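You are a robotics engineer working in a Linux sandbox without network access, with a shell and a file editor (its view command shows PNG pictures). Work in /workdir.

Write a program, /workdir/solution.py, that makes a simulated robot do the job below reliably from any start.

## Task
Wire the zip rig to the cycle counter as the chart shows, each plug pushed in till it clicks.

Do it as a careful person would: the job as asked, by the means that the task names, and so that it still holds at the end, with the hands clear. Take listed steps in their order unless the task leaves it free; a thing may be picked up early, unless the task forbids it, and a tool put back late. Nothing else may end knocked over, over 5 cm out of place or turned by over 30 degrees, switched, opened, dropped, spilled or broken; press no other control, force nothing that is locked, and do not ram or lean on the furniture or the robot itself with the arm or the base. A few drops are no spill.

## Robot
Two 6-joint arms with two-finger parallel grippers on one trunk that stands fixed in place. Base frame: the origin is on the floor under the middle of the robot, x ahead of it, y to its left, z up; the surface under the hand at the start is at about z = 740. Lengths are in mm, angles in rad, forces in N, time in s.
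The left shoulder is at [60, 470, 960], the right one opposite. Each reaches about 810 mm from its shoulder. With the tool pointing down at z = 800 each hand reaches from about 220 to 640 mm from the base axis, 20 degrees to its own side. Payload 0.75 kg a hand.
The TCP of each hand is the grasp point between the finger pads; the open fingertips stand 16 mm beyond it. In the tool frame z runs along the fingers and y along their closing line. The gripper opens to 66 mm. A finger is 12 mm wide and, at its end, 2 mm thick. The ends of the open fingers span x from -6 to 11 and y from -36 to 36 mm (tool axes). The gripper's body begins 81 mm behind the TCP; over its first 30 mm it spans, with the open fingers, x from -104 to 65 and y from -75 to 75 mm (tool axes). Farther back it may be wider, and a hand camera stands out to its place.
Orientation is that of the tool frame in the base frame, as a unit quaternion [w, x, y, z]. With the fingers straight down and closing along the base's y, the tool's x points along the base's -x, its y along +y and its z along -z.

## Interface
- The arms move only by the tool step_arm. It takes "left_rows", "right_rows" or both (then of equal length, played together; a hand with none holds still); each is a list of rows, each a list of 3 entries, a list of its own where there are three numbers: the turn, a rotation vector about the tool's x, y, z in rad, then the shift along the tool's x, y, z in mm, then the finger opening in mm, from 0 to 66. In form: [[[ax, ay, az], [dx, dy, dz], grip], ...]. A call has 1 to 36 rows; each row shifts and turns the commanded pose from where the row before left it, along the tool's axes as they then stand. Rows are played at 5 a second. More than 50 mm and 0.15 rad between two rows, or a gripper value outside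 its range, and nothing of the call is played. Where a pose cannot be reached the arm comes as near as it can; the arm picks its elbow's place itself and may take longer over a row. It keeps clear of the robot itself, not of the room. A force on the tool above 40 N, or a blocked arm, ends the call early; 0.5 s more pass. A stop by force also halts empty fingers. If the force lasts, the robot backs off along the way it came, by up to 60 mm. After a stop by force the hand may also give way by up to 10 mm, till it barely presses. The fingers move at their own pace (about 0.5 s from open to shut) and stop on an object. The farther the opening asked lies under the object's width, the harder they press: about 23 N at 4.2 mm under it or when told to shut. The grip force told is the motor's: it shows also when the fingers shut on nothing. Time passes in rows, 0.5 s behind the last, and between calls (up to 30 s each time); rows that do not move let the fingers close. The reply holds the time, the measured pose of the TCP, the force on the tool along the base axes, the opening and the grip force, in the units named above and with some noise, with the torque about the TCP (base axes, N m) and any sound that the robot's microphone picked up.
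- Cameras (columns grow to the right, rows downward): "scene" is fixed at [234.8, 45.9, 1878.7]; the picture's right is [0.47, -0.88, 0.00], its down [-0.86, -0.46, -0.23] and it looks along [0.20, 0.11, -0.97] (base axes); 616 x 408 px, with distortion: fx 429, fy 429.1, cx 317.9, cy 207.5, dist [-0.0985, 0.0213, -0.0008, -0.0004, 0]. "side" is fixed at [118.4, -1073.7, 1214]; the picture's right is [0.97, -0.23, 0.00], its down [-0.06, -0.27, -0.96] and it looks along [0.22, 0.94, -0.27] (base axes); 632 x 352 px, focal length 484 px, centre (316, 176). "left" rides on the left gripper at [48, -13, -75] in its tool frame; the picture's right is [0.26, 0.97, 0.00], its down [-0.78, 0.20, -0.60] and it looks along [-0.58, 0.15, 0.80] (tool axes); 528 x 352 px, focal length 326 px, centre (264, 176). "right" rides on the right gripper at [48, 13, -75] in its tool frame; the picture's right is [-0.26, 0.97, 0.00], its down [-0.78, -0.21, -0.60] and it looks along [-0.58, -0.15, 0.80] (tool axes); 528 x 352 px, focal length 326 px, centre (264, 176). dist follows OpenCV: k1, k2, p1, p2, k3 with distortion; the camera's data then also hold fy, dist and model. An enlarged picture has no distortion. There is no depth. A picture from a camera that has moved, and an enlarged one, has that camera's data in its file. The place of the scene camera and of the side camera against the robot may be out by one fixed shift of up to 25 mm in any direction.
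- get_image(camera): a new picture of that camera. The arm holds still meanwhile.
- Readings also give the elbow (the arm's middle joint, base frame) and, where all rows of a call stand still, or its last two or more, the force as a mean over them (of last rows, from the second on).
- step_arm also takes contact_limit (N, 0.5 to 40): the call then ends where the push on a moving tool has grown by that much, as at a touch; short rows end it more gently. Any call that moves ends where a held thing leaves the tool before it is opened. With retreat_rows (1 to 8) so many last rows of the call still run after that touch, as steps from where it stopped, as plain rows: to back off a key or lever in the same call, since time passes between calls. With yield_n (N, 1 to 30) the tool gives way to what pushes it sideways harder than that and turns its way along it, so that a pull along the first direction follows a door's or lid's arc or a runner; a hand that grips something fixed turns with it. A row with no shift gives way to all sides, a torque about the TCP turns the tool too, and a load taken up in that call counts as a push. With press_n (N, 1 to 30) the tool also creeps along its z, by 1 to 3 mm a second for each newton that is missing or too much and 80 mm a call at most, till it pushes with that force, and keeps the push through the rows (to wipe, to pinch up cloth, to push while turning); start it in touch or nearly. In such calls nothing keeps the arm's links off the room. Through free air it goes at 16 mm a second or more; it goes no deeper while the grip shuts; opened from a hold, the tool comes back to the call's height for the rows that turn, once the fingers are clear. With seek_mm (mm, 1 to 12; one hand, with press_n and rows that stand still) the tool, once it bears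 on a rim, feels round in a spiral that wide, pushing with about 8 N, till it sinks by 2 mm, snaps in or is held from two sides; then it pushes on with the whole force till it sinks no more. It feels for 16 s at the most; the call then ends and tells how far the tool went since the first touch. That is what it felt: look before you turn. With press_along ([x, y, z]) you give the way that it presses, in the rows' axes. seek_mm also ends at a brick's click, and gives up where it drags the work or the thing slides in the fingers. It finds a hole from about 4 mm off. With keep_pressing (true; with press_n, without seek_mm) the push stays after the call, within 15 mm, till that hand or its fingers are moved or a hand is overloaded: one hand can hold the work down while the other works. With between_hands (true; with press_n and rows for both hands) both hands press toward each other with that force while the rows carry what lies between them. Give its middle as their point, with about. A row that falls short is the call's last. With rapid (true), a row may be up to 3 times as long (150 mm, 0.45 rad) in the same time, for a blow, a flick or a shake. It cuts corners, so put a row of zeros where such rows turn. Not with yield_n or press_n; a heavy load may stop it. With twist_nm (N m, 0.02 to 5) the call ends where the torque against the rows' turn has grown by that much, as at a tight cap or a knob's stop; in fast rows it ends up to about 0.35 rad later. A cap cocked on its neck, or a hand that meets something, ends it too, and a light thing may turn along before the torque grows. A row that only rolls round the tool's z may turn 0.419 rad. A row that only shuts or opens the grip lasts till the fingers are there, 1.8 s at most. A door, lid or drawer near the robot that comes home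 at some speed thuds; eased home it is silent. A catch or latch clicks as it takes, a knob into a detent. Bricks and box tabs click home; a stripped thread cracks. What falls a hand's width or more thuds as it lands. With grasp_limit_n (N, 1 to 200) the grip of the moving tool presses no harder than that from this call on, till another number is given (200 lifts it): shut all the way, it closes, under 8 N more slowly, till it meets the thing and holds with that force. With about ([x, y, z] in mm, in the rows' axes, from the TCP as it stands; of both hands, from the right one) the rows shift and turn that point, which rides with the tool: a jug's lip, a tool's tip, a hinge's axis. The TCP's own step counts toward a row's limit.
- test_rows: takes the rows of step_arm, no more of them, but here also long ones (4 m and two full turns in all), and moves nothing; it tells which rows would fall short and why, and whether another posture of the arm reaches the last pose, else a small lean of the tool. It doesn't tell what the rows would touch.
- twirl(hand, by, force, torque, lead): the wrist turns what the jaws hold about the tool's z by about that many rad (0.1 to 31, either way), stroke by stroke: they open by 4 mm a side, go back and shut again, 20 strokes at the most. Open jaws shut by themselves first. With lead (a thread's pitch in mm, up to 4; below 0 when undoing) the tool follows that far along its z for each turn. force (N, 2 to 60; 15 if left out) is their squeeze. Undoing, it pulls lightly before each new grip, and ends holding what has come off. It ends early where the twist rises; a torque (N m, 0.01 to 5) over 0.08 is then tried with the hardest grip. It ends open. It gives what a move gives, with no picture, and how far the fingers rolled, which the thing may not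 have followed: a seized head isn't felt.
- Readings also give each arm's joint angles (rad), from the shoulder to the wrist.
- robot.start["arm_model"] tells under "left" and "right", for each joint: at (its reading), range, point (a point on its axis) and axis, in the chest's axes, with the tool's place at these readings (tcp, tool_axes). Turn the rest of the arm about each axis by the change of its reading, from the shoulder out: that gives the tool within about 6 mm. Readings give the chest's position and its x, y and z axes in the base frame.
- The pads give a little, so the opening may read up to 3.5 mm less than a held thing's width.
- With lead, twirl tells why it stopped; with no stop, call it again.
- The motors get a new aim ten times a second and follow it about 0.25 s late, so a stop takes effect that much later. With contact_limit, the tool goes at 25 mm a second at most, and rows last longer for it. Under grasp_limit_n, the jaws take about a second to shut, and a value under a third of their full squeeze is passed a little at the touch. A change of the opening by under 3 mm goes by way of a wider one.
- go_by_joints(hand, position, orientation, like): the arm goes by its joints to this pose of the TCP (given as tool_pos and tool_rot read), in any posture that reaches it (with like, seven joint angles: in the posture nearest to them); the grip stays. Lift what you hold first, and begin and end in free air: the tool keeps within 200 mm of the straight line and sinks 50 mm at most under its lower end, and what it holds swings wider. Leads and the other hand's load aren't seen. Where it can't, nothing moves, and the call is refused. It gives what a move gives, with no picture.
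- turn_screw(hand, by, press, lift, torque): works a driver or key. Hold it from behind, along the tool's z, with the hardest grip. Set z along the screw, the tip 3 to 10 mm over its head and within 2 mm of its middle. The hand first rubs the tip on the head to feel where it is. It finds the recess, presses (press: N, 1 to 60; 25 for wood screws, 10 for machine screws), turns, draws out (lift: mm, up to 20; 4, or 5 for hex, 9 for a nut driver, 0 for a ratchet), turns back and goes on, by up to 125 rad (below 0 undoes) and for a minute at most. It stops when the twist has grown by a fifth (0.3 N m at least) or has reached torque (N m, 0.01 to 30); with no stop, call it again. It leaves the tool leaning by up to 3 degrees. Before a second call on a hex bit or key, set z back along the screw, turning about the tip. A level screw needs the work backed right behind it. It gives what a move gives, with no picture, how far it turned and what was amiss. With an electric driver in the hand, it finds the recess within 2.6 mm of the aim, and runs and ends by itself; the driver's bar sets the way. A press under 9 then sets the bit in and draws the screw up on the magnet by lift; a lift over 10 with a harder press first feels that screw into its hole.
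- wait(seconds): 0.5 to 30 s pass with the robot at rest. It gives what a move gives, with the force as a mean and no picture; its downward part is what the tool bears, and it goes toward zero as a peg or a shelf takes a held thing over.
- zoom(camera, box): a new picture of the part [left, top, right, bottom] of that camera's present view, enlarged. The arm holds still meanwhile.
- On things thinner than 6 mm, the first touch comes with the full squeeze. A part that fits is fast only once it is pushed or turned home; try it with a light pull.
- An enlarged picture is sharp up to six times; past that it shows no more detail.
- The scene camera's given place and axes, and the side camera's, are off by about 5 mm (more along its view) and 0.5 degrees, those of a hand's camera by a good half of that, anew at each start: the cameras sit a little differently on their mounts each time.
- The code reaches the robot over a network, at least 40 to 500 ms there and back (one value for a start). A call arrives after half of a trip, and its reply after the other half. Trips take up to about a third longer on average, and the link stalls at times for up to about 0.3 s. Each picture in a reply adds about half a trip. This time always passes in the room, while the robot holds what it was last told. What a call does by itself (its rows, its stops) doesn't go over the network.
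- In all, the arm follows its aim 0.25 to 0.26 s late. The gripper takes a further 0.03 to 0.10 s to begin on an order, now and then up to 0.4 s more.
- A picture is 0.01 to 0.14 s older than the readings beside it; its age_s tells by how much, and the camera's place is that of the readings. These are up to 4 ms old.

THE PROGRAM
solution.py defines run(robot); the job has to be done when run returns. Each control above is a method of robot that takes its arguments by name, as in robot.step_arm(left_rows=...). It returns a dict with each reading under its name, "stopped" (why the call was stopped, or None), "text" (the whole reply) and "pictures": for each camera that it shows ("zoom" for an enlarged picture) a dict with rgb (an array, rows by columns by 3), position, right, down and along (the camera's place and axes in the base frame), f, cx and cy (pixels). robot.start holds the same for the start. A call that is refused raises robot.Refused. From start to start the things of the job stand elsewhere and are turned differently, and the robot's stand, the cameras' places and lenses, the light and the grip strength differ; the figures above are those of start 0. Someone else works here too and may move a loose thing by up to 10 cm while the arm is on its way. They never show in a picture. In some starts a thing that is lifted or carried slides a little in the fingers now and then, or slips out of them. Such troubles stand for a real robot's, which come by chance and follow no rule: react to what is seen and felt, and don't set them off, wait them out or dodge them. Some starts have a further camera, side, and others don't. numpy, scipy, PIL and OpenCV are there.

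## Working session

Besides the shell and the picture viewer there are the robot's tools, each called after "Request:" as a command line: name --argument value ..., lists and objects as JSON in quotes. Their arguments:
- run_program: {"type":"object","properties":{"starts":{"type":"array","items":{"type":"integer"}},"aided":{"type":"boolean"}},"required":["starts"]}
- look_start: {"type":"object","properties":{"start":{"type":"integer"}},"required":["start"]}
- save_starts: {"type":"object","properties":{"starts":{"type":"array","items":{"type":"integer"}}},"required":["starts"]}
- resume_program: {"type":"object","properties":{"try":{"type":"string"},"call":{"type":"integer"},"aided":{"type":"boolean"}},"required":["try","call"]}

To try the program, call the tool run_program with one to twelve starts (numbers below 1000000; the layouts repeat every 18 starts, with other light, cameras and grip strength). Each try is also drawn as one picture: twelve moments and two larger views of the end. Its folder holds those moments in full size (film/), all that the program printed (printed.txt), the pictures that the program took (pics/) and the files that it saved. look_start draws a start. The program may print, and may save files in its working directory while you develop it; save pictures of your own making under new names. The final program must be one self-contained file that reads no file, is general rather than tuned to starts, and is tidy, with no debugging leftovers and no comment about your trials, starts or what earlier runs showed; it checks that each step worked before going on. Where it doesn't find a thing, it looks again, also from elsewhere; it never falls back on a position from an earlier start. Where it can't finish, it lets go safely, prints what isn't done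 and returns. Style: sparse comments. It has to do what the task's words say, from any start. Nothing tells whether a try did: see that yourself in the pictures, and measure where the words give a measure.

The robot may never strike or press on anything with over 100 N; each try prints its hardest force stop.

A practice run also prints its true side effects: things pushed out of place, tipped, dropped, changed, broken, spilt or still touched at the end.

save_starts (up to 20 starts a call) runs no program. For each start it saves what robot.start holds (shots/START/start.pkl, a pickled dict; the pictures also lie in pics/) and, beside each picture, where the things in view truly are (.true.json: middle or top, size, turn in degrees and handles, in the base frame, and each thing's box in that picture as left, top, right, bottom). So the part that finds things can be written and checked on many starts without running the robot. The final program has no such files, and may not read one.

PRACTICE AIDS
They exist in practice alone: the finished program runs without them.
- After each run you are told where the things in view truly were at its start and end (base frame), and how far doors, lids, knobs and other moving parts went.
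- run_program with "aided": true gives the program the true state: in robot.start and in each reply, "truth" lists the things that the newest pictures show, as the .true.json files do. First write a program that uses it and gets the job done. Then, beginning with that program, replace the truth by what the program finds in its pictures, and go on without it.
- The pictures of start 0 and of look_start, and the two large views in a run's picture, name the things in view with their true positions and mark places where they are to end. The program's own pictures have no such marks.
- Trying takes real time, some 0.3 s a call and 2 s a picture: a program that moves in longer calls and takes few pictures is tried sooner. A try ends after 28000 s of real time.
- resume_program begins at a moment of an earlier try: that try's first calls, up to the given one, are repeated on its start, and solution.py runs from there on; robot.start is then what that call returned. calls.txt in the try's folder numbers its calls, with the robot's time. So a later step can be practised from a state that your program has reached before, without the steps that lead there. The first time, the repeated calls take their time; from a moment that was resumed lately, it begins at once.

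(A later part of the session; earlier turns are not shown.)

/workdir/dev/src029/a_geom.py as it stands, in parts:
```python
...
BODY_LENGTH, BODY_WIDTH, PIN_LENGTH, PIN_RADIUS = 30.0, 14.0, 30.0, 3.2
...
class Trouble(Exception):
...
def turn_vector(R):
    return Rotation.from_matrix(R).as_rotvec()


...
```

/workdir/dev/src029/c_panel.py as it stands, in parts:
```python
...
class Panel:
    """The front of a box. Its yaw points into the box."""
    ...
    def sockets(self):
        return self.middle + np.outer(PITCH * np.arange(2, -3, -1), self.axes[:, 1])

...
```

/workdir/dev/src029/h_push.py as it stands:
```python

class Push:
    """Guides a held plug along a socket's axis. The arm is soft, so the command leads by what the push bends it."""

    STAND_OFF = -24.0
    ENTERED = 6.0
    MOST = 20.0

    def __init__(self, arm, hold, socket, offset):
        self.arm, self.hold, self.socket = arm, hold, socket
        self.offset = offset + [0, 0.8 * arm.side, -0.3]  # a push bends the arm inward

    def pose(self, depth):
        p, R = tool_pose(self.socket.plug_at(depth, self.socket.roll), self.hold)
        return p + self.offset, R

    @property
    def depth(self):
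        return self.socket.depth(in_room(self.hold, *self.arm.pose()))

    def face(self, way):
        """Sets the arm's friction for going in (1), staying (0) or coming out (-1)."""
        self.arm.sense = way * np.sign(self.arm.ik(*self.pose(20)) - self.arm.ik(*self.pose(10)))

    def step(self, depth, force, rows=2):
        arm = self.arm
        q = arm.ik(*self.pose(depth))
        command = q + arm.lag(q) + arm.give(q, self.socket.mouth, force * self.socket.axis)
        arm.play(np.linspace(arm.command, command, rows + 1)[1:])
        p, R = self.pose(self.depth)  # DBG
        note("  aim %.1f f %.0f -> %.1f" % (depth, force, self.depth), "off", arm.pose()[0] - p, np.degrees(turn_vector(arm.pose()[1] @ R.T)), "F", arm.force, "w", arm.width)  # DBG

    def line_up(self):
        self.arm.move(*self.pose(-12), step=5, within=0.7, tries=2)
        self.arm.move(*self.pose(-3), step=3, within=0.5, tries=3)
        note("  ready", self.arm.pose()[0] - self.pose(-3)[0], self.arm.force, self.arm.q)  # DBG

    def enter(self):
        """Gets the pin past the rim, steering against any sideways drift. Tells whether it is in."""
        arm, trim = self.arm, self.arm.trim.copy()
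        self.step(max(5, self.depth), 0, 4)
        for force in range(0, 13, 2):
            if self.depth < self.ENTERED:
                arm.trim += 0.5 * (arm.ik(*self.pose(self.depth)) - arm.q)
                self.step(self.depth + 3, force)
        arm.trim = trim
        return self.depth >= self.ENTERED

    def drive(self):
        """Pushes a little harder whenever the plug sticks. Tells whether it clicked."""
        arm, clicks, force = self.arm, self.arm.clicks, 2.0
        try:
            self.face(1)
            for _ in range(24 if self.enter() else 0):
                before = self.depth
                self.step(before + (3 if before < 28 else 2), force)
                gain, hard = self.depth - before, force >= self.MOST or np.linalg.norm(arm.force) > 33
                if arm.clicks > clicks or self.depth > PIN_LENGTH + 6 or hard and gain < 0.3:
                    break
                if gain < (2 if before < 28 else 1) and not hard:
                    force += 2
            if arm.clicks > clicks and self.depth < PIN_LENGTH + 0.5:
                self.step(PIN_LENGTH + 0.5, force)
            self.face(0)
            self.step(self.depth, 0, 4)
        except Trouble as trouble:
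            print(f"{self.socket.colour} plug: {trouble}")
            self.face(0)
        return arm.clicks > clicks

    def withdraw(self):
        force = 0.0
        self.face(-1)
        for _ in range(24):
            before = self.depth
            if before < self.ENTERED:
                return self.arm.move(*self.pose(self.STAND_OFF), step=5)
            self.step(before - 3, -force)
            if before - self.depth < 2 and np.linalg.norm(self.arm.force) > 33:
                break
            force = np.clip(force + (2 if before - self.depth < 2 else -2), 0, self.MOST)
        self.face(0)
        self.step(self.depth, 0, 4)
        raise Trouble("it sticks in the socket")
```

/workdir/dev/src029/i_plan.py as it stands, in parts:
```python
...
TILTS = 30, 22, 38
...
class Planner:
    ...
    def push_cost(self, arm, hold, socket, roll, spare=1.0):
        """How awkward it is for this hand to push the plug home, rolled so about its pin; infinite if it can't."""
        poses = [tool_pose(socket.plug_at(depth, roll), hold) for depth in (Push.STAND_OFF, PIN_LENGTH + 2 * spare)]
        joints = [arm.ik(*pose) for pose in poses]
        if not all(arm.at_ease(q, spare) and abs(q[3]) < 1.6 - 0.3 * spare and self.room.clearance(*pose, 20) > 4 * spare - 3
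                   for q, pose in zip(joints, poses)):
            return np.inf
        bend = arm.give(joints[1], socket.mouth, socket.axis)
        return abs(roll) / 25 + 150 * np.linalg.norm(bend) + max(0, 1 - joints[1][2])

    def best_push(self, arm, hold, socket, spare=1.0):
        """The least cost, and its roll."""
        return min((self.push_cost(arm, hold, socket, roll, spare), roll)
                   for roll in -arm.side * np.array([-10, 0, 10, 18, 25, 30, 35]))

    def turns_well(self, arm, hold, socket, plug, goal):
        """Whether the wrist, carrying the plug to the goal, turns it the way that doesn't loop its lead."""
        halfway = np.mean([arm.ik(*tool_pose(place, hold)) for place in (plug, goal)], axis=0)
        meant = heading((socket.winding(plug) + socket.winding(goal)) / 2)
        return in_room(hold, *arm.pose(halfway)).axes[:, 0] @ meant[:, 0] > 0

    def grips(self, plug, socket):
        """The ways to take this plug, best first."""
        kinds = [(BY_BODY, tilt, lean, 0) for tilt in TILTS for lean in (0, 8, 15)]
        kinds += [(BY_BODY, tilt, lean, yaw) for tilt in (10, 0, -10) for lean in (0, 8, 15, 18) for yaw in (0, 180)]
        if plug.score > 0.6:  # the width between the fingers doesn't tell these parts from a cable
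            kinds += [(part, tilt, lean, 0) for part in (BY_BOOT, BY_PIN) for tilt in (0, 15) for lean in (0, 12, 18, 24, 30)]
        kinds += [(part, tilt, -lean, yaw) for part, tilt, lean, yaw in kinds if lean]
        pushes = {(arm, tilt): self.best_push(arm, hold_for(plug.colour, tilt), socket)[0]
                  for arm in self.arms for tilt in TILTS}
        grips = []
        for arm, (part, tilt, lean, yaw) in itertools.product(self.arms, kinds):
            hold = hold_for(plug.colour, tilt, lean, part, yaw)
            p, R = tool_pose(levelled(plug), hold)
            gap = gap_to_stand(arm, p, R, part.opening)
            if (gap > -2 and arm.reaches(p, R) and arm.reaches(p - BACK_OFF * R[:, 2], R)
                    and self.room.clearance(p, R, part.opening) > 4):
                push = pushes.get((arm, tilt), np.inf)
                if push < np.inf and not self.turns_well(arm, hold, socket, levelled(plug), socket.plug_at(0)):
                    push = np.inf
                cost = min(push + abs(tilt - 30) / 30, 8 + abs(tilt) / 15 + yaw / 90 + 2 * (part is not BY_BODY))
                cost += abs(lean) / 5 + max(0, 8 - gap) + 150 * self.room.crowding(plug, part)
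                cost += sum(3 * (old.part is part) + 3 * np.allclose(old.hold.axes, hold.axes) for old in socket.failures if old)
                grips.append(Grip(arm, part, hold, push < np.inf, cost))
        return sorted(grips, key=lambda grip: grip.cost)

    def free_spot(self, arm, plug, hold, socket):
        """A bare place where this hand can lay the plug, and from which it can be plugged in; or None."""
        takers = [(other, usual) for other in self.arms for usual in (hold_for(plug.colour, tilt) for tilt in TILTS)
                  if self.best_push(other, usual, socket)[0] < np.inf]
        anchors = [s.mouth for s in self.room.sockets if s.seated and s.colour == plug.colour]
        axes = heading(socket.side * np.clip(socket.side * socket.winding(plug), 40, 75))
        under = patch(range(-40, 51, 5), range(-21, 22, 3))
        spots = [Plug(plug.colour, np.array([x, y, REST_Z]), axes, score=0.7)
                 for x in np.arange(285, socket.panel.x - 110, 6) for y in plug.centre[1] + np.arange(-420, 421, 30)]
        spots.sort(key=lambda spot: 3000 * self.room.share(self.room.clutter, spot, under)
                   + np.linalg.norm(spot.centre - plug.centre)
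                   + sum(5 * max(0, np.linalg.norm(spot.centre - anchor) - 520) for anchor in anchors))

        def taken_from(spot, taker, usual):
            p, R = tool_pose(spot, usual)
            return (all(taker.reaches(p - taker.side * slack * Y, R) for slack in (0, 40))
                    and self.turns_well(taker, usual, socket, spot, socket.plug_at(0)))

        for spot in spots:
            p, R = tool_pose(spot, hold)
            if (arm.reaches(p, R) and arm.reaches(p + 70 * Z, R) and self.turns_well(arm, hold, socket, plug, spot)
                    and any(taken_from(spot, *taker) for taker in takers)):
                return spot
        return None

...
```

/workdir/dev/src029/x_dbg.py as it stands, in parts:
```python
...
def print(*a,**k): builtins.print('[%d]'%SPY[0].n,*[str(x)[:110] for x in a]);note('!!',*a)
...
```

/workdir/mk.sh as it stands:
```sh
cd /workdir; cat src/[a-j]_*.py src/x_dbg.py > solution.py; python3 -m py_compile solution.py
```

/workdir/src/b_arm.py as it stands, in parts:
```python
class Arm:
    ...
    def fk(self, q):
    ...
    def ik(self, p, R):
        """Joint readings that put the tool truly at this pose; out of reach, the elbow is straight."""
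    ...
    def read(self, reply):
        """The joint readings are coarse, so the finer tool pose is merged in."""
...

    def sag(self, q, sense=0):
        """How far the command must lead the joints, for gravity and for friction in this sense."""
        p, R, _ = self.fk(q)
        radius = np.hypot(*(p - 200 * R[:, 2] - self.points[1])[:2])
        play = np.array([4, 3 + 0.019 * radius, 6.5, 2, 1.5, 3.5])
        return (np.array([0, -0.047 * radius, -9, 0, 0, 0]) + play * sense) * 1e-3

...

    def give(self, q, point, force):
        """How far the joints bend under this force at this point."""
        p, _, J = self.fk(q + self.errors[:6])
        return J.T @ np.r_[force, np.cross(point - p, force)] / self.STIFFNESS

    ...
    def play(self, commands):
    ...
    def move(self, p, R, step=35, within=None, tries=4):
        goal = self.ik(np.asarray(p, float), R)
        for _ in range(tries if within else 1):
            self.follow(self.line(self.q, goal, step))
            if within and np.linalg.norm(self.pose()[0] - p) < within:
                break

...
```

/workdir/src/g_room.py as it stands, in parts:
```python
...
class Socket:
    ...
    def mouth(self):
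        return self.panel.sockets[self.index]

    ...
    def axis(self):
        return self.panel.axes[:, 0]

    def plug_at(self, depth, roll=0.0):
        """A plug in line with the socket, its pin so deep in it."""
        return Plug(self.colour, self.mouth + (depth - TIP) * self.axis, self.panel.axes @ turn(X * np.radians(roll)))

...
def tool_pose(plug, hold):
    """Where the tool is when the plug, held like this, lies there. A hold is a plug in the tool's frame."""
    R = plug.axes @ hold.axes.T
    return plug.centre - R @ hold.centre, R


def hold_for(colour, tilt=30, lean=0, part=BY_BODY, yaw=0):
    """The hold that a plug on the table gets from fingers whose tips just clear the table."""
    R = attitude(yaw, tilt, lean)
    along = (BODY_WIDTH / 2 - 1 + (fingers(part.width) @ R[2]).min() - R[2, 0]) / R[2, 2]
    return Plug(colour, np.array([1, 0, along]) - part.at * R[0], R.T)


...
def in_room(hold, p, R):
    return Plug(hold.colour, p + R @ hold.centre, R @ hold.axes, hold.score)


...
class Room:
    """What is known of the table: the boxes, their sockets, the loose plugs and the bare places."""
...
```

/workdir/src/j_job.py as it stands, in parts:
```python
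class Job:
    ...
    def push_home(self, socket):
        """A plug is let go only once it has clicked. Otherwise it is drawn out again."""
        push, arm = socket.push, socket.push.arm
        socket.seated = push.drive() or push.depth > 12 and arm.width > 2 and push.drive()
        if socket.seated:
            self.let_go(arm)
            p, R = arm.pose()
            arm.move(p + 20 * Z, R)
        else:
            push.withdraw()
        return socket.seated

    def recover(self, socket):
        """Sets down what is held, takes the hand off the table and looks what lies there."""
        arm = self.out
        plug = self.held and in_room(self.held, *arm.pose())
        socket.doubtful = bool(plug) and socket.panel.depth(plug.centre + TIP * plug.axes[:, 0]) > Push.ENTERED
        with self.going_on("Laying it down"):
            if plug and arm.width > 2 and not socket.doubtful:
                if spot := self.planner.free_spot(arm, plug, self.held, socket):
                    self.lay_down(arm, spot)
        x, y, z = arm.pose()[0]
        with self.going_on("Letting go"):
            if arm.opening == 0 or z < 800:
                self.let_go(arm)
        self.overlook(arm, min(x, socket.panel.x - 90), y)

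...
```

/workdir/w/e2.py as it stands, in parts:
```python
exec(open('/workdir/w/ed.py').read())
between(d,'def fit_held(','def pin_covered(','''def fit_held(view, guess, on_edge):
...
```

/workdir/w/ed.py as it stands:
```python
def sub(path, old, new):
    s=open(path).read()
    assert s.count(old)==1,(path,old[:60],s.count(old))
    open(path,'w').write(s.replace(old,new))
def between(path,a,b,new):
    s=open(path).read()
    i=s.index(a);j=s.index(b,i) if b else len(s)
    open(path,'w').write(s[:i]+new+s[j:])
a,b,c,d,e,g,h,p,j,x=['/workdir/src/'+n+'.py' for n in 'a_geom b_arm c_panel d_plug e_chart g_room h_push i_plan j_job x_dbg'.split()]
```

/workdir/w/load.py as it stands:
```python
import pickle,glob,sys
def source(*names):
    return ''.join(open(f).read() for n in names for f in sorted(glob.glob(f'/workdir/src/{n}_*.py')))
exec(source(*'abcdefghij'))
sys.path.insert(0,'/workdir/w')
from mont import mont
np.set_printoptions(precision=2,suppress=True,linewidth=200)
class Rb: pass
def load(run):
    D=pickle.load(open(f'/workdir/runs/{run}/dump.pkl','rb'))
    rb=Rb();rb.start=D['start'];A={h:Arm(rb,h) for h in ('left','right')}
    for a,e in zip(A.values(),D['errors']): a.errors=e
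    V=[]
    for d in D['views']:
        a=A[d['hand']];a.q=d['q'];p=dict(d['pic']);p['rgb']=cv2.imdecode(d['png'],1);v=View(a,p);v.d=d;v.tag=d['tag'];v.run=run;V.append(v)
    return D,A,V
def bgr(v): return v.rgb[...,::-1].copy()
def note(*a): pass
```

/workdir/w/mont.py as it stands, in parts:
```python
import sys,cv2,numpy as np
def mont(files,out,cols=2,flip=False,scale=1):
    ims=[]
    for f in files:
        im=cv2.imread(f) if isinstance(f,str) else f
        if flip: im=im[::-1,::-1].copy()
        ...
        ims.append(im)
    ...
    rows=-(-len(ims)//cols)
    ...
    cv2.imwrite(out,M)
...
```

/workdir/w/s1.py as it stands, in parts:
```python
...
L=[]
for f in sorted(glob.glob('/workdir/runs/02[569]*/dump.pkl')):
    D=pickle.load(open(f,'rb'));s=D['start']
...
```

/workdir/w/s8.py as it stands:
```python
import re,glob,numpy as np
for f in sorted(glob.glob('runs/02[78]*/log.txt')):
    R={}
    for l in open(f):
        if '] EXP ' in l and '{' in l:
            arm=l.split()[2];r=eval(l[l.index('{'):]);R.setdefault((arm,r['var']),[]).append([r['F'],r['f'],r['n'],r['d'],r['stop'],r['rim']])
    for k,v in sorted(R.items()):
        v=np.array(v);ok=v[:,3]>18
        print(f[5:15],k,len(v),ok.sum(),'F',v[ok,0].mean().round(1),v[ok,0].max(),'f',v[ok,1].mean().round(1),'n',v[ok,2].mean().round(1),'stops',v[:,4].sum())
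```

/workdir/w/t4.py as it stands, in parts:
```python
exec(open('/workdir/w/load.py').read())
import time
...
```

```bash
cd /workdir; sed -i 's/v\[ok,0\].max()/v[ok,0].max(initial=0)/' w/s8.py; python3 w/s8.py 2>/dev/null
```

```text
027_start3 ('left', 'A') 2 0 F nan 0.0 f nan n nan stops 0.0
027_start3 ('left', 'B') 1 1 F 22.4 22.4 f 4.0 n 11.0 stops 0.0
027_start3 ('left', 'C') 1 0 F nan 0.0 f nan n nan stops 0.0
027_start3 ('left', 'D') 1 0 F nan 0.0 f nan n nan stops 0.0
027_start3 ('right', 'A') 1 1 F 28.0 28.0 f 12.0 n 11.0 stops 0.0
027_start7 ('left', 'A') 2 1 F 30.7 30.7 f 18.0 n 14.0 stops 0.0
027_start7 ('left', 'B') 1 0 F nan 0.0 f nan n nan stops 0.0
027_start7 ('left', 'C') 1 0 F nan 0.0 f nan n nan stops 0.0
027_start7 ('left', 'D') 1 0 F nan 0.0 f nan n nan stops 0.0
027_start7 ('right', 'A') 1 1 F 28.4 28.4 f 16.0 n 12.0 stops 0.0
028_start3 ('left', 'A') 3 2 F 30.6 30.6 f 20.0 n 14.5 stops 0.0
028_start3 ('left', 'B') 2 2 F 21.6 22.7 f 13.0 n 14.5 stops 0.0
028_start3 ('left', 'C') 2 2 F 20.0 22.1 f 10.0 n 10.5 stops 0.0
028_start3 ('left', 'D') 2 2 F 26.6 26.9 f 12.0 n 11.5 stops 0.0
028_start3 ('right', 'A') 3 2 F 34.6 37.4 f 7.0 n 7.5 stops 0.0
028_start3 ('right', 'B') 2 1 F 32.5 32.5 f 6.0 n 10.0 stops 0.0
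028_start3 ('right', 'C') 2 2 F 27.2 31.0 f 8.0 n 8.0 stops 0.0
028_start3 ('right', 'D') 2 2 F 31.4 31.8 f 7.0 n 11.0 stops 0.0
028_start7 ('left', 'A') 8 5 F 24.3 33.2 f 7.6 n 8.8 stops 0.0
028_start7 ('left', 'B') 8 5 F 25.0 33.2 f 8.8 n 10.4 stops 0.0
028_start7 ('left', 'C') 8 5 F 26.0 35.4 f 10.4 n 10.6 stops 1.0
028_start7 ('left', 'D') 8 7 F 24.2 29.1 f 7.1 n 9.0 stops 0.0
028_start7 ('right', 'A') 1 1 F 26.4 26.4 f 4.0 n 7.0 stops 0.0
```

```bash
cd /workdir; cat > w/e3.py <<'E'
exec(open('/workdir/w/ed.py').read())
between(b,'    def sag(self, q, sense=0):','    def give(','''    def sag(self, q, sense=0, bend=0):
        """How far the command must lead the joints: for gravity, for a further bend, and for friction in this sense."""
        p, R, _ = self.fk(q)
        radius = np.hypot(*(p - 200 * R[:, 2] - self.points[1])[:2])
        load = np.array([0, -0.047 * radius, -9, 0, 0, 0]) * 1e-3 + bend
        return load + sense * (self.PLAY + self.DRAG * abs(load))

    def lag(self, q, bend=0):
        return self.sag(q, self.sense, bend) + self.trim

''')
sub(b,'''* 1e3
''','''* 1e3
    PLAY = np.array([4, 3, 2.9, 2, 1.5, 3.5]) * 1e-3
    DRAG = np.array([0.4, 0.4, 0.4, 0, 0, 0])
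''')
open(h,'w').write('''

class Push:
    """Guides a held plug along a socket's axis. The arm is soft, so the command leads by what the push bends it."""

    STAND_OFF = -24.0
    ENTERED = 6.0
    MOST = 20.0
    LEASH = 92.0  # a command much farther ahead of the tool counts as a blocked arm

    def __init__(self, arm, hold, socket, offset):
        self.arm, self.hold, self.socket = arm, hold, socket
        self.offset = offset + [0, 0.6 * arm.side, -0.2]  # a push bends the arm inward

    def pose(self, depth):
        p, R = tool_pose(self.socket.plug_at(depth, self.socket.roll), self.hold)
        return p + self.offset, R

    @property
    def depth(self):
        return self.socket.depth(in_room(self.hold, *self.arm.pose()))

    def face(self, way):
        """Sets the arm's friction for going in (1), staying (0) or coming out (-1)."""
        self.arm.sense = way * np.sign(self.arm.ik(*self.pose(20)) - self.arm.ik(*self.pose(10)))

    def step(self, depth, force, rows=2):
        arm = self.arm
        q = arm.ik(*self.pose(depth))
        command = q + arm.lag(q, arm.give(q, self.socket.mouth, force * self.socket.axis))
        lead = np.linalg.norm(arm.fk(command)[0] - arm.fk(arm.q)[0])
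        command[0] = arm.q[0] + (command[0] - arm.q[0]) * self.LEASH / max(lead, self.LEASH)
        arm.play(np.linspace(arm.command, command, rows + 1)[1:])
        p, R = self.pose(self.depth)  # DBG
        note("  aim %.1f f %.0f -> %.1f" % (depth, force, self.depth), "off", arm.pose()[0] - p, np.degrees(turn_vector(arm.pose()[1] @ R.T)), "F", arm.force, "w", arm.width, "lead %.0f" % lead)  # DBG

    def advance(self, by, force):
        """A step along the axis that steers against sideways drift. Tells how far the plug went."""
        before = self.depth
        self.arm.trim += 0.4 * (self.arm.ik(*self.pose(before)) - self.arm.q)
        self.step(before + by, force)
        return abs(self.depth - before)

    def ease(self):
        self.face(0)
        self.step(self.depth, 0, 4)

    def line_up(self):
        self.arm.move(*self.pose(-12), step=5, within=0.7, tries=2)
        self.arm.move(*self.pose(-3), step=3, within=0.5, tries=3)
        note("  ready", self.arm.pose()[0] - self.pose(-3)[0], self.arm.force, self.arm.q)  # DBG

    def enter(self):
        """Gets the pin past the rim. Tells whether it is in."""
        trim = self.arm.trim.copy()
        self.step(max(5, self.depth), 0, 4)
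        for force in range(0, 13, 2):
            if self.depth < self.ENTERED:
                self.advance(3, force)
        self.arm.trim = trim
        return self.depth >= self.ENTERED

    def thrust(self):
        """Pushes a little harder whenever the plug sticks, till it clicks or the arm can do no more."""
        arm, clicks, force = self.arm, self.arm.clicks, 2.0
        self.face(1)
        for _ in range(24 if self.enter() else 0):
            by = 3 if self.depth < 28 else 2
            gain = self.advance(by, force)
            hard = force >= self.MOST or np.linalg.norm(arm.force) > 33
            if arm.clicks > clicks or self.depth > PIN_LENGTH + 6 or hard and gain < 0.3:
                break
            if gain < by - 1 and not hard:
                force += 2
        if arm.clicks > clicks and self.depth < PIN_LENGTH + 0.5:
            self.step(PIN_LENGTH + 0.5, force)
        self.ease()

    def drive(self):
        """Thrusts as long as that gains ground. Tells whether the plug clicked."""
        arm, clicks = self.arm, self.arm.clicks
        for _ in range(6):
            before = self.depth
            try:
                self.thrust()
            except Trouble as trouble:
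                print(f"{self.socket.colour} plug: {trouble}")
                self.face(0)
            if arm.clicks > clicks or arm.width < 2 or not max(12, before + 0.3) < self.depth < PIN_LENGTH + 6:
                break
        return arm.clicks > clicks

    def withdraw(self):
        force = 0.0
        self.face(-1)
        for _ in range(24):
            if self.depth < self.ENTERED:
                return self.arm.move(*self.pose(self.STAND_OFF), step=5)
            stuck = self.advance(-3, -force) < 2
            if stuck and np.linalg.norm(self.arm.force) > 33:
                break
            force = np.clip(force + (2 if stuck else -2), 0, self.MOST)
        self.ease()
        raise Trouble("it sticks in the socket")
''')
sub(j,"socket.seated = push.drive() or push.depth > 12 and arm.width > 2 and push.drive()","socket.seated = push.drive()")
sub(j,"socket.doubtful = bool(plug) and","socket.doubtful = bool(plug and socket.push) and")
sub(p,'''        return abs(roll) / 25 + 150 * np.linalg.norm(bend) + max(0, 1 - joints[1][2])
''','''        across = max(0, -arm.side * socket.mouth[1])
        return abs(roll) / 25 + 150 * np.linalg.norm(bend) + across / 30 + max(0, 1 - joints[1][2])
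''')
sub(p,'''    def turns_well(''','''    def pushers(self, socket):
        """The costs of the hands and tilts that suit this socket. After failures, less will do."""
        costs = {(arm, tilt): self.best_push(arm, hold_for(socket.colour, tilt), socket)[0]
                 for arm in self.arms for tilt in TILTS}
        return {way: cost for way, cost in costs.items() if cost < min(costs.values()) + 2 + len(socket.failures) / 2}

    def turns_well(''')
sub(p,'''        pushes = {(arm, tilt): self.best_push(arm, hold_for(plug.colour, tilt), socket)[0]
                  for arm in self.arms for tilt in TILTS}
        grips = []
''','''        pushes, grips = self.pushers(socket), []
''')
sub(p,'''        takers = [(other, usual) for other in self.arms for usual in (hold_for(plug.colour, tilt) for tilt in TILTS)
                  if self.best_push(other, usual, socket)[0] < np.inf]
''','''        takers = [(other, hold_for(plug.colour, tilt)) for other, tilt in self.pushers(socket)]
''')
E
python3 w/e3.py; sh mk.sh; cat w/t4.py; cat > w/s9.py <<'E'
exec(open('/workdir/w/load.py').read())
for f in sorted(glob.glob('/workdir/runs/02[569]*/dump.pkl')):
    run=f.split('/')[3];D,A,V=load(run)
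    if len(D['panels'])<2: continue
    room=Room([Panel(*p) for p in D['panels']]);room.sockets=[Socket(room.panels[i//5],i%5,1 if i<5 else -1,'red') for i in range(10)]
    P=Planner(list(A.values()),room);out=[]
    for s in room.sockets[4:9]:
        W=P.pushers(s);out.append('%4.0f '%s.mouth[1]+' '.join('%s%.1f'%(n[0].upper(),min([c for (a,t),c in W.items() if a.name==n],default=np.inf)) for n in A).replace('inf',' - '))
    print(run.ljust(13),round(room.panels[1].x),' |'.join(out))
E
python3 w/s9.py
```

```text
exec(open('/workdir/w/load.py').read())
import time
def show(g): return (g.arm.name[0],g.part.at,np.degrees([np.arctan2(g.hold.axes[2,0],-g.hold.axes[0,0]),np.arcsin(g.hold.axes[1,2])]).round().astype(int).tolist(),'D' if g.direct else 'i',round(float(g.cost),1))
for run in ('025_start2','025_start6'):
    D,A,V=load(run)
    rb=Rb();rb.start=D['start'];rb.Refused=ValueError;J=Job(rb)
    for a,e in zip(J.arms,D['errors']): a.errors=e
    J.survey.panels+=[Panel(*p) for p in D['panels']]
    J.room.clutter[:]=0
    C,G=J.survey.panels
    S=[Socket(C,i,1,'red') for i in range(5)]+[Socket(G,i,-1,'red') for i in range(5)]
    for c,y,s in (((520,459),90,S[0]),((528,-330),-90,S[5]),((191,295),93,S[1]),((230,481),91,S[1]),((230,481),91,S[0]),((212,319),100,S[3]),((202,-201),-102,S[5]),((213,-422),-90,S[5]),((226,-352),-87,S[5]),((240,-300),-90,S[8]),((400,100),170,S[4]),((400,-100),-170,S[8]),((350,200),0,S[3]),((291,273),145,S[2]),((291,273),-160,S[2]),((291,273),-100,S[2]),((350,-200),-145,S[7]),((350,-200),150,S[7])):
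        t=time.time();p=Plug('red',np.r_[c,747.],heading(y));W=J.planner.grips(p,s)
        print(c,y,[show(w) for w in W[:3]],end=' ')
        for k,w in enumerate(W[:20]):
            if w.direct: print('direct',k,end='');break
            sp=J.planner.free_spot(w.arm,p,w.hold,s)
            if sp: print('spot',k,show(w),sp.centre[:2],round(sp.yaw),end='');break
        print(' t',round(time.time()-t,2))
025_start11   521  194 L1.0 R -  |  64 L1.4 R -  |  19 L1.6 R2.6 | -26 L2.9 R1.5 | -71 L -  R1.4
025_start12   524  143 L1.1 R -  |  13 L1.6 R2.3 | -32 L3.2 R1.5 | -77 L -  R1.4 |-122 L -  R1.2
025_start14   525  196 L1.0 R -  |  66 L1.4 R -  |  21 L1.6 R2.7 | -24 L2.9 R1.5 | -69 L -  R1.4
025_start15   528  147 L1.1 R -  |  17 L1.6 R2.5 | -28 L3.1 R1.5 | -73 L -  R1.4 |-118 L -  R1.2
025_start2    518  240 L0.9 R -  | 111 L1.2 R -  |  66 L1.4 R -  |  21 L1.5 R2.7 | -24 L2.8 R1.6
025_start3    524  238 L0.9 R -  | 108 L1.2 R -  |  63 L1.4 R -  |  18 L1.5 R2.6 | -27 L2.9 R1.6
025_start4    515   95 L1.3 R -  | -35 L3.3 R1.5 | -80 L -  R1.4 |-125 L -  R1.2 |-170 L -  R1.0
025_start5    523  146 L1.1 R -  |  16 L1.6 R2.5 | -29 L3.1 R1.5 | -74 L -  R1.4 |-119 L -  R1.2
025_start6    575  238 L0.8 R -  | 108 L1.2 R -  |  63 L1.4 R -  |  18 L1.8 R2.9 | -27 L3.3 R1.8
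025_start7    516  150 L1.1 R -  |  20 L1.6 R2.6 | -25 L2.9 R1.5 | -70 L -  R1.4 |-115 L -  R1.2
025_start8    527  150 L1.1 R -  |  20 L1.6 R2.6 | -25 L2.9 R1.5 | -70 L -  R1.4 |-115 L -  R1.2
025_start9    577  249 L0.9 R -  | 118 L1.2 R -  |  73 L1.4 R -  |  28 L1.8 R3.4 | -17 L2.9 R1.9
026_start0    572  244 L0.8 R -  | 114 L1.2 R -  |  69 L1.4 R -  |  24 L1.7 R3.2 | -21 L3.0 R1.8
026_start10   520  195 L1.0 R -  |  64 L1.4 R -  |  19 L1.6 R2.6 | -26 L2.9 R1.5 | -71 L -  R1.4
026_start12   524  144 L1.1 R -  |  13 L1.6 R2.3 | -32 L3.2 R1.5 | -77 L -  R1.4 |-122 L -  R1.2
026_start17   514  243 L0.9 R -  | 112 L1.2 R -  |  67 L1.4 R -  |  22 L1.5 R2.7 | -23 L2.7 R1.6
026_start2    518  241 L0.9 R -  | 111 L1.2 R -  |  66 L1.4 R -  |  21 L1.5 R2.7 | -24 L2.8 R1.6
026_start7    516  150 L1.1 R -  |  20 L1.6 R2.6 | -25 L2.8 R1.5 | -70 L -  R1.4 |-115 L -  R1.2
029_start100  520  197 L1.0 R -  |  66 L1.4 R -  |  21 L1.6 R2.6 | -24 L2.8 R1.5 | -69 L -  R1.4
029_start102  522  143 L1.1 R -  |  12 L1.6 R2.3 | -33 L3.2 R1.5 | -78 L -  R1.4 |-123 L -  R1.2
029_start103  523   96 L1.3 R -  | -34 L3.3 R1.5 | -79 L -  R1.4 |-124 L -  R1.2 |-169 L -  R1.0
029_start109  519   98 L1.3 R -  | -32 L3.2 R1.5 | -77 L -  R1.4 |-122 L -  R1.2 |-167 L -  R1.0
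029_start111  523  236 L0.9 R -  | 106 L1.2 R -  |  62 L1.4 R -  |  17 L1.5 R2.5 | -28 L3.0 R1.6
029_start113  525  145 L1.1 R -  |  16 L1.6 R2.5 | -29 L3.1 R1.5 | -74 L -  R1.4 |-119 L -  R1.2
029_start116  525  148 L1.1 R -  |  19 L1.6 R2.6 | -26 L3.0 R1.5 | -71 L -  R1.4 |-116 L -  R1.2
029_start118  520  196 L1.0 R -  |  65 L1.4 R -  |  20 L1.6 R2.6 | -25 L2.9 R1.5 | -70 L -  R1.4
029_start122  525  195 L1.0 R -  |  65 L1.4 R -  |  20 L1.6 R2.6 | -25 L2.9 R1.5 | -70 L -  R1.4
029_start125  514  245 L0.9 R -  | 115 L1.2 R -  |  70 L1.4 R -  |  25 L1.5 R2.8 | -20 L2.6 R1.6
029_start132  572  237 L0.9 R -  | 107 L1.2 R -  |  62 L1.4 R -  |  17 L1.8 R2.9 | -28 L3.3 R1.8
```

```bash
cd /workdir; ls; ls src; wc -l src/*; ls runs | tail
```

```text
__pycache__
dev
mk.sh
pics
runs
shots
solution.py
src
start0
w
a_geom.py
b_arm.py
c_panel.py
d_plug.py
e_chart.py
g_room.py
h_push.py
i_plan.py
j_job.py
k_run.py
x_dbg.py
   51 src/a_geom.py
  233 src/b_arm.py
  105 src/c_panel.py
  234 src/d_plug.py
   78 src/e_chart.py
  182 src/g_room.py
  104 src/h_push.py
  143 src/i_plan.py
  369 src/j_job.py
    4 src/k_run.py
   44 src/x_dbg.py
 1547 total
029_start111
029_start113
029_start116
029_start118
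029_start122
029_start125
029_start132
030_start107
030_start113
030_start118
```

```bash
cd /workdir; cat src/a_geom.py src/b_arm.py
```

```text
"""Wire the zip rig to the cycle counter as the chart shows. Lengths in mm, base frame."""
import copy
import itertools
from contextlib import contextmanager
from dataclasses import dataclass, field

import cv2
import numpy as np
from scipy.ndimage import map_coordinates
from scipy.optimize import least_squares
from scipy.spatial.transform import Rotation

TABLE = 740.0
SOCKET_Z = TABLE + 40
PITCH = 45.0
RING_RADIUS = 9.75
BODY_LENGTH, BODY_WIDTH, PIN_LENGTH, PIN_RADIUS = 30.0, 14.0, 30.0, 3.2
REST_Z = TABLE + BODY_WIDTH / 2
TIP = BODY_LENGTH / 2 + PIN_LENGTH
X, Y, Z = np.eye(3)


class Trouble(Exception):
    pass


def turn(vector):
    return cv2.Rodrigues(np.asarray(vector, float))[0]


def turn_vector(R):
    return Rotation.from_matrix(R).as_rotvec()


def unit(v):
    return v / np.linalg.norm(v, axis=-1, keepdims=True)


def angle_about(axis, a, b):
    return np.arctan2(axis @ np.cross(a, b), a @ b - (a @ axis) * (b @ axis))


def heading(degrees):
    return turn(Z * np.radians(degrees))


def attitude(yaw, tilt=0.0, roll=0.0):
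    """Tool axes for a level plug that points along yaw, with the wrist tilted back over its cable."""
    return heading(yaw) @ turn(X * np.radians(roll)) @ turn(-Y * np.radians(tilt)) @ np.diag([-1.0, 1, -1])


class Arm:
    """One arm in true coordinates: joint offsets, sag and friction are taken out here."""

    JOINTS = [0, 1, 3, 4, 5, 6]
    STIFFNESS = np.array([65, 400, 340, 16, 56, 16]) * 1e3
    PLAY = np.array([4, 3, 2.9, 2, 1.5, 3.5]) * 1e-3
    DRAG = np.array([0.4, 0.4, 0.4, 0, 0, 0])

    def __init__(self, robot, name):
        self.robot, self.name = robot, name
        self.side = 1 if name == "left" else -1
        model, chest = robot.start["arm_model"][name], np.round(robot.start["chest position"])
        self.zero = np.array(model["at"])[self.JOINTS]
        self.limits = np.array(model["range"])[self.JOINTS]
        self.axes = unit(np.array(model["axis"])[self.JOINTS])
        self.points = np.array(model["point"])[self.JOINTS] + chest
        self.tcp = np.array(model["tcp"]) + chest
        self.tool = Rotation.from_matrix(np.array(model["tool_axes"]).T).as_matrix()
        self.errors = np.zeros(12)  # joint offsets, the camera's shift, the camera's turn
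        self.read(robot.start)
        self.first_view = View(self, robot.start["pictures"][name])
        self.eye, self.eye_axes = self.first_view.eye, self.first_view.eye_axes
        self.command, self.opening, self.in_step = self.q.copy(), 66.0, False
        self.trim, self.sense, self.clicks = np.zeros(6), np.zeros(6), 0

    def fk(self, q):
        R, t, axes, points = np.eye(3), np.zeros(3), [], []
        for axis, point, angle in zip(self.axes, self.points, q - self.zero):
            axes.append(R @ axis)
            points.append(t + R @ point)
            R = R @ turn(axis * angle)
            t = points[-1] - R @ point
        p, axes = t + R @ self.tcp, np.array(axes)
        return p, R @ self.tool, np.vstack([np.cross(axes, p - points).T, axes.T])

    def ik(self, p, R):
        """Joint readings that put the tool truly at this pose; out of reach, the elbow is straight."""
        a, (shoulder, elbow, wrist) = self.axes, self.points[[1, 2, 4]]
        spin = R @ self.tool.T
        aim = p - spin @ (self.tcp - wrist) - shoulder
        d = np.zeros(6)
        d[0] = angle_about(a[0], wrist - shoulder, aim)
        upper, fore = elbow - shoulder, wrist - elbow
        cosine = (aim @ aim - upper @ upper - fore @ fore) / 2 / np.linalg.norm(upper) / np.linalg.norm(fore)
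        d[2] = np.arccos(np.clip(cosine, -1, 1)) - angle_about(a[2], upper, fore)
        d[1] = angle_about(a[1], upper + turn(a[2] * d[2]) @ fore, turn(-a[0] * d[0]) @ aim)
        rest = (turn(a[0] * d[0]) @ turn(a[1] * d[1]) @ turn(a[2] * d[2])).T @ spin
        d[4] = np.arccos(np.clip(-a[3] @ rest @ -a[5], -1, 1)) - angle_about(a[4], a[3], a[5])
        d[3] = angle_about(a[3], turn(a[4] * d[4]) @ a[5], rest @ a[5])
        d[5] = angle_about(a[5], a[4], (turn(a[3] * d[3]) @ turn(a[4] * d[4])).T @ rest @ a[4])
        return (self.zero + d - self.errors[:6] + np.pi) % (2 * np.pi) - np.pi

    def at_ease(self, q, spare=1.0):
        """Away from the joints' ends, the straight elbow and the straight wrist."""
        margin = spare * np.array([0.1, 0.06, 0.55, 0.1, 0.08, 0.08])
        return q[4] > 0.25 * spare and all(q > self.limits[:, 0] + margin) and all(q < self.limits[:, 1] - margin)

    def reaches(self, p, R):
        return self.at_ease(self.ik(p, R))

    def pose(self, q=None):
        return self.fk((self.q if q is None else q) + self.errors[:6])[:2]

    def read(self, reply):
        """The joint readings are coarse, so the finer tool pose is merged in."""
        q = np.array(reply[self.name + "_joint angles"])[self.JOINTS]
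        p, R, J = self.fk(q)
        seen = Rotation.from_quat(np.roll(reply[self.name + "_tool_rot"], -1)).as_matrix()
        miss = np.r_[reply[self.name + "_tool_pos"] - p, turn_vector(seen @ R.T)]
        weight = np.repeat([12.0, 1200.0], 3)
        system = np.vstack([J * weight[:, None], np.eye(6) * 1200])
        self.q = q + np.linalg.lstsq(system, np.r_[miss * weight, np.zeros(6)], rcond=None)[0]
        self.width = reply[self.name + "_width"]
        self.force = np.array(reply[self.name + "_ft_force"])

    def sag(self, q, sense=0, bend=0):
        """How far the command must lead the joints: for gravity, for a further bend, and for friction in this sense."""
        p, R, _ = self.fk(q)
        radius = np.hypot(*(p - 200 * R[:, 2] - self.points[1])[:2])
        load = np.array([0, -0.047 * radius, -9, 0, 0, 0]) * 1e-3 + bend
        return load + sense * (self.PLAY + self.DRAG * abs(load))

    def lag(self, q, bend=0):
        return self.sag(q, self.sense, bend) + self.trim

    def give(self, q, point, force):
        """How far the joints bend under this force at this point."""
        p, _, J = self.fk(q + self.errors[:6])
        return J.T @ np.r_[force, np.cross(point - p, force)] / self.STIFFNESS

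    def line(self, start, goal, step):
        """Joint waypoints: the tool goes straight and turns the way the joints would."""
        (a, Ra), (b, Rb) = self.pose(start), self.pose(goal)
        n = max(np.linalg.norm(b - a) / step, abs(goal - start).max() / 0.09,
                np.linalg.norm(turn_vector(Ra.T @ Rb)) / 0.09)
        shares = np.linspace(0, 1, int(n) + 2)[1:-1]
        if n > 2:
            shares = np.r_[shares, (shares[-1] + 2) / 3]
        turns = [self.pose(start + s * (goal - start))[1] for s in shares]
        return [self.ik(a + s * (b - a), R) for s, R in zip(shares, turns)] + [goal]

    def rows(self, commands):
        rows, last = [], self.command
        for command in commands:
            parts = 1
            while True:
                poses = [self.fk(q)[:2] for q in np.linspace(last, command, parts + 1)]
                steps = [(turn_vector(Ra.T @ Rb), Ra.T @ (b - a)) for (a, Ra), (b, Rb) in zip(poses, poses[1:])]
                if all(np.linalg.norm(w) < 0.14 and np.linalg.norm(d) < 48 for w, d in steps):
                    break
                parts += 1
            rows += [[w.tolist(), d.tolist(), self.opening] for w, d in steps]
            last = command
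        return rows

    def play(self, commands):
        rows, self.command = self.rows(commands), commands[-1]
        for i in range(0, len(rows), 36):
            reply = self.robot.step_arm(**{self.name + "_rows": rows[i:i + 36]})
            self.read(reply)
            self.clicks += "snap" in reply["text"] or "click" in reply["text"]
            if reply["stopped"] or "out of reach" in reply["text"]:
                self.command = self.q + (0 if reply["stopped"] else self.lag(self.q))
                self.in_step = False
                raise Trouble(reply["stopped"] or f"the {self.name} hand fell short of its aim")

    def swing(self, p, R):
        """Goes by the joints through free air. Rows are relative, and this makes the commanded pose known again."""
        goal = self.ik(p, R)
        self.sense = np.where(abs(goal - self.q) > 0.02, np.sign(goal - self.q), self.sense)
        self.trim[:] = 0
        command = goal + self.lag(goal)
        p, R, _ = self.fk(command)
        quaternion = np.roll(Rotation.from_matrix(R).as_quat(), 1)
        self.in_step = False
        reply = self.robot.go_by_joints(hand=self.name, position=p.tolist(), orientation=quaternion.tolist(),
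                                        like=np.insert(goal, 2, 0).tolist())
        self.read(reply)
        note("swing", self.name, self.q - goal, reply["stopped"], reply["time_s"])  # DBG
        if reply["stopped"]:
            self.command = self.q.copy()
            raise Trouble(reply["stopped"])
        self.command, self.in_step = command, True

    def allows(self, path):
        """Whether the robot would follow this path without meeting itself."""
        rows, (p, R, _) = [], self.fk(self.command)
        for q in path[::-1][::1 + len(path) // 36][::-1]:
            a, Ra, _ = self.fk(q + self.lag(q))
            rows.append([turn_vector(R.T @ Ra).tolist(), (R.T @ (a - p)).tolist(), self.opening])
            p, R = a, Ra
        try:
            return "fall short" not in self.robot.test_rows(**{self.name + "_rows": rows})["text"]
        except self.robot.Refused:
            return False

    def follow(self, path, learn=True):
        commands, last = [], self.q
        for q in path:
            self.sense = np.where(abs(q - last) > 1.2e-3, np.sign(q - last), self.sense)
            commands.append(q + self.lag(q))
            last = q
        self.play(commands)
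        if learn:
            self.trim = np.clip(self.trim + 0.8 * np.clip(last - self.q, -0.012, 0.012), -0.04, 0.04)

    def move(self, p, R, step=35, within=None, tries=4):
        goal = self.ik(np.asarray(p, float), R)
        for _ in range(tries if within else 1):
            self.follow(self.line(self.q, goal, step))
            if within and np.linalg.norm(self.pose()[0] - p) < within:
                break

    def grip(self, opening):
        if opening != self.opening:
            self.opening = float(opening)
            self.play([self.command] * 3)

    def view(self):
        return View(self, self.robot.get_image(camera=self.name)["pictures"][self.name])

    def close_view(self, points):
        """An enlarged picture round these points."""
        whole = copy.copy(self.first_view)
        whole.q = self.q
        whole.locate(self.errors)
        pixels, size = whole.project(points), np.array(whole.rgb.shape[1::-1])
        half = size * np.clip(((np.ptp(pixels, axis=0) + 50) / size).max(), 0.3, 1) / 2
        middle = np.clip((pixels.min(axis=0) + pixels.max(axis=0)) / 2, half, size - half)
        box = [int(v) for v in np.r_[middle - half, middle + half]]
        return View(self, self.robot.zoom(camera=self.name, box=box)["pictures"]["zoom"])

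    def viewpoint(self, target, distance, yaw, pitch, roll=0, aside=(-0.3, -0.11)):
        """The tool pose from which a row along y at the target shows level, and aside from the fingers."""
        sight = heading(yaw) @ turn(Y * np.radians(pitch)) @ X
        up = unit(np.cross(sight, Y))
        camera = np.column_stack([np.cross(up, sight), up, sight]) @ turn(Z * np.radians(roll))
        R = camera @ turn([aside[0], aside[1] * self.side, 0]) @ self.eye_axes.T
        return target - distance * sight - R @ self.eye, R


class View:
    """A picture of a hand camera."""

    def __init__(self, arm, picture):
        self.arm, self.q, self.rgb = arm, arm.q.copy(), picture["rgb"]
        self.f, self.centre = picture["f"], np.array([picture["cx"], picture["cy"]]) - 0.5
        p, R, _ = arm.fk(self.q)
        self.eye = R.T @ (picture["position"] - p)
        self.eye_axes = R.T @ np.column_stack([picture[k] for k in ("right", "down", "along")])
        self.locate(arm.errors)

    def locate(self, errors):
        self.tcp, self.tool, _ = self.arm.fk(self.q + errors[:6])
        self.position = self.tcp + self.tool @ (self.eye + errors[6:9])
        self.axes = self.tool @ turn(errors[9:]) @ self.eye_axes

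    def project(self, points):
        v = (np.asarray(points) - self.position) @ self.axes
        return self.f * v[..., :2] / np.maximum(v[..., 2:], 1) + self.centre

    def ray(self, pixels):
        v = (np.asarray(pixels) - self.centre) / self.f
        return np.concatenate([v, np.ones_like(v[..., :1])], -1) @ self.axes.T

    def on_level(self, pixels, z):
        ray = self.ray(pixels)
        return self.position + ray * (z - self.position[2]) / np.minimum(ray[..., 2:], -1e-3)

    def scale(self, point):
        return self.f / ((point - self.position) @ self.axes[:, 2])
```

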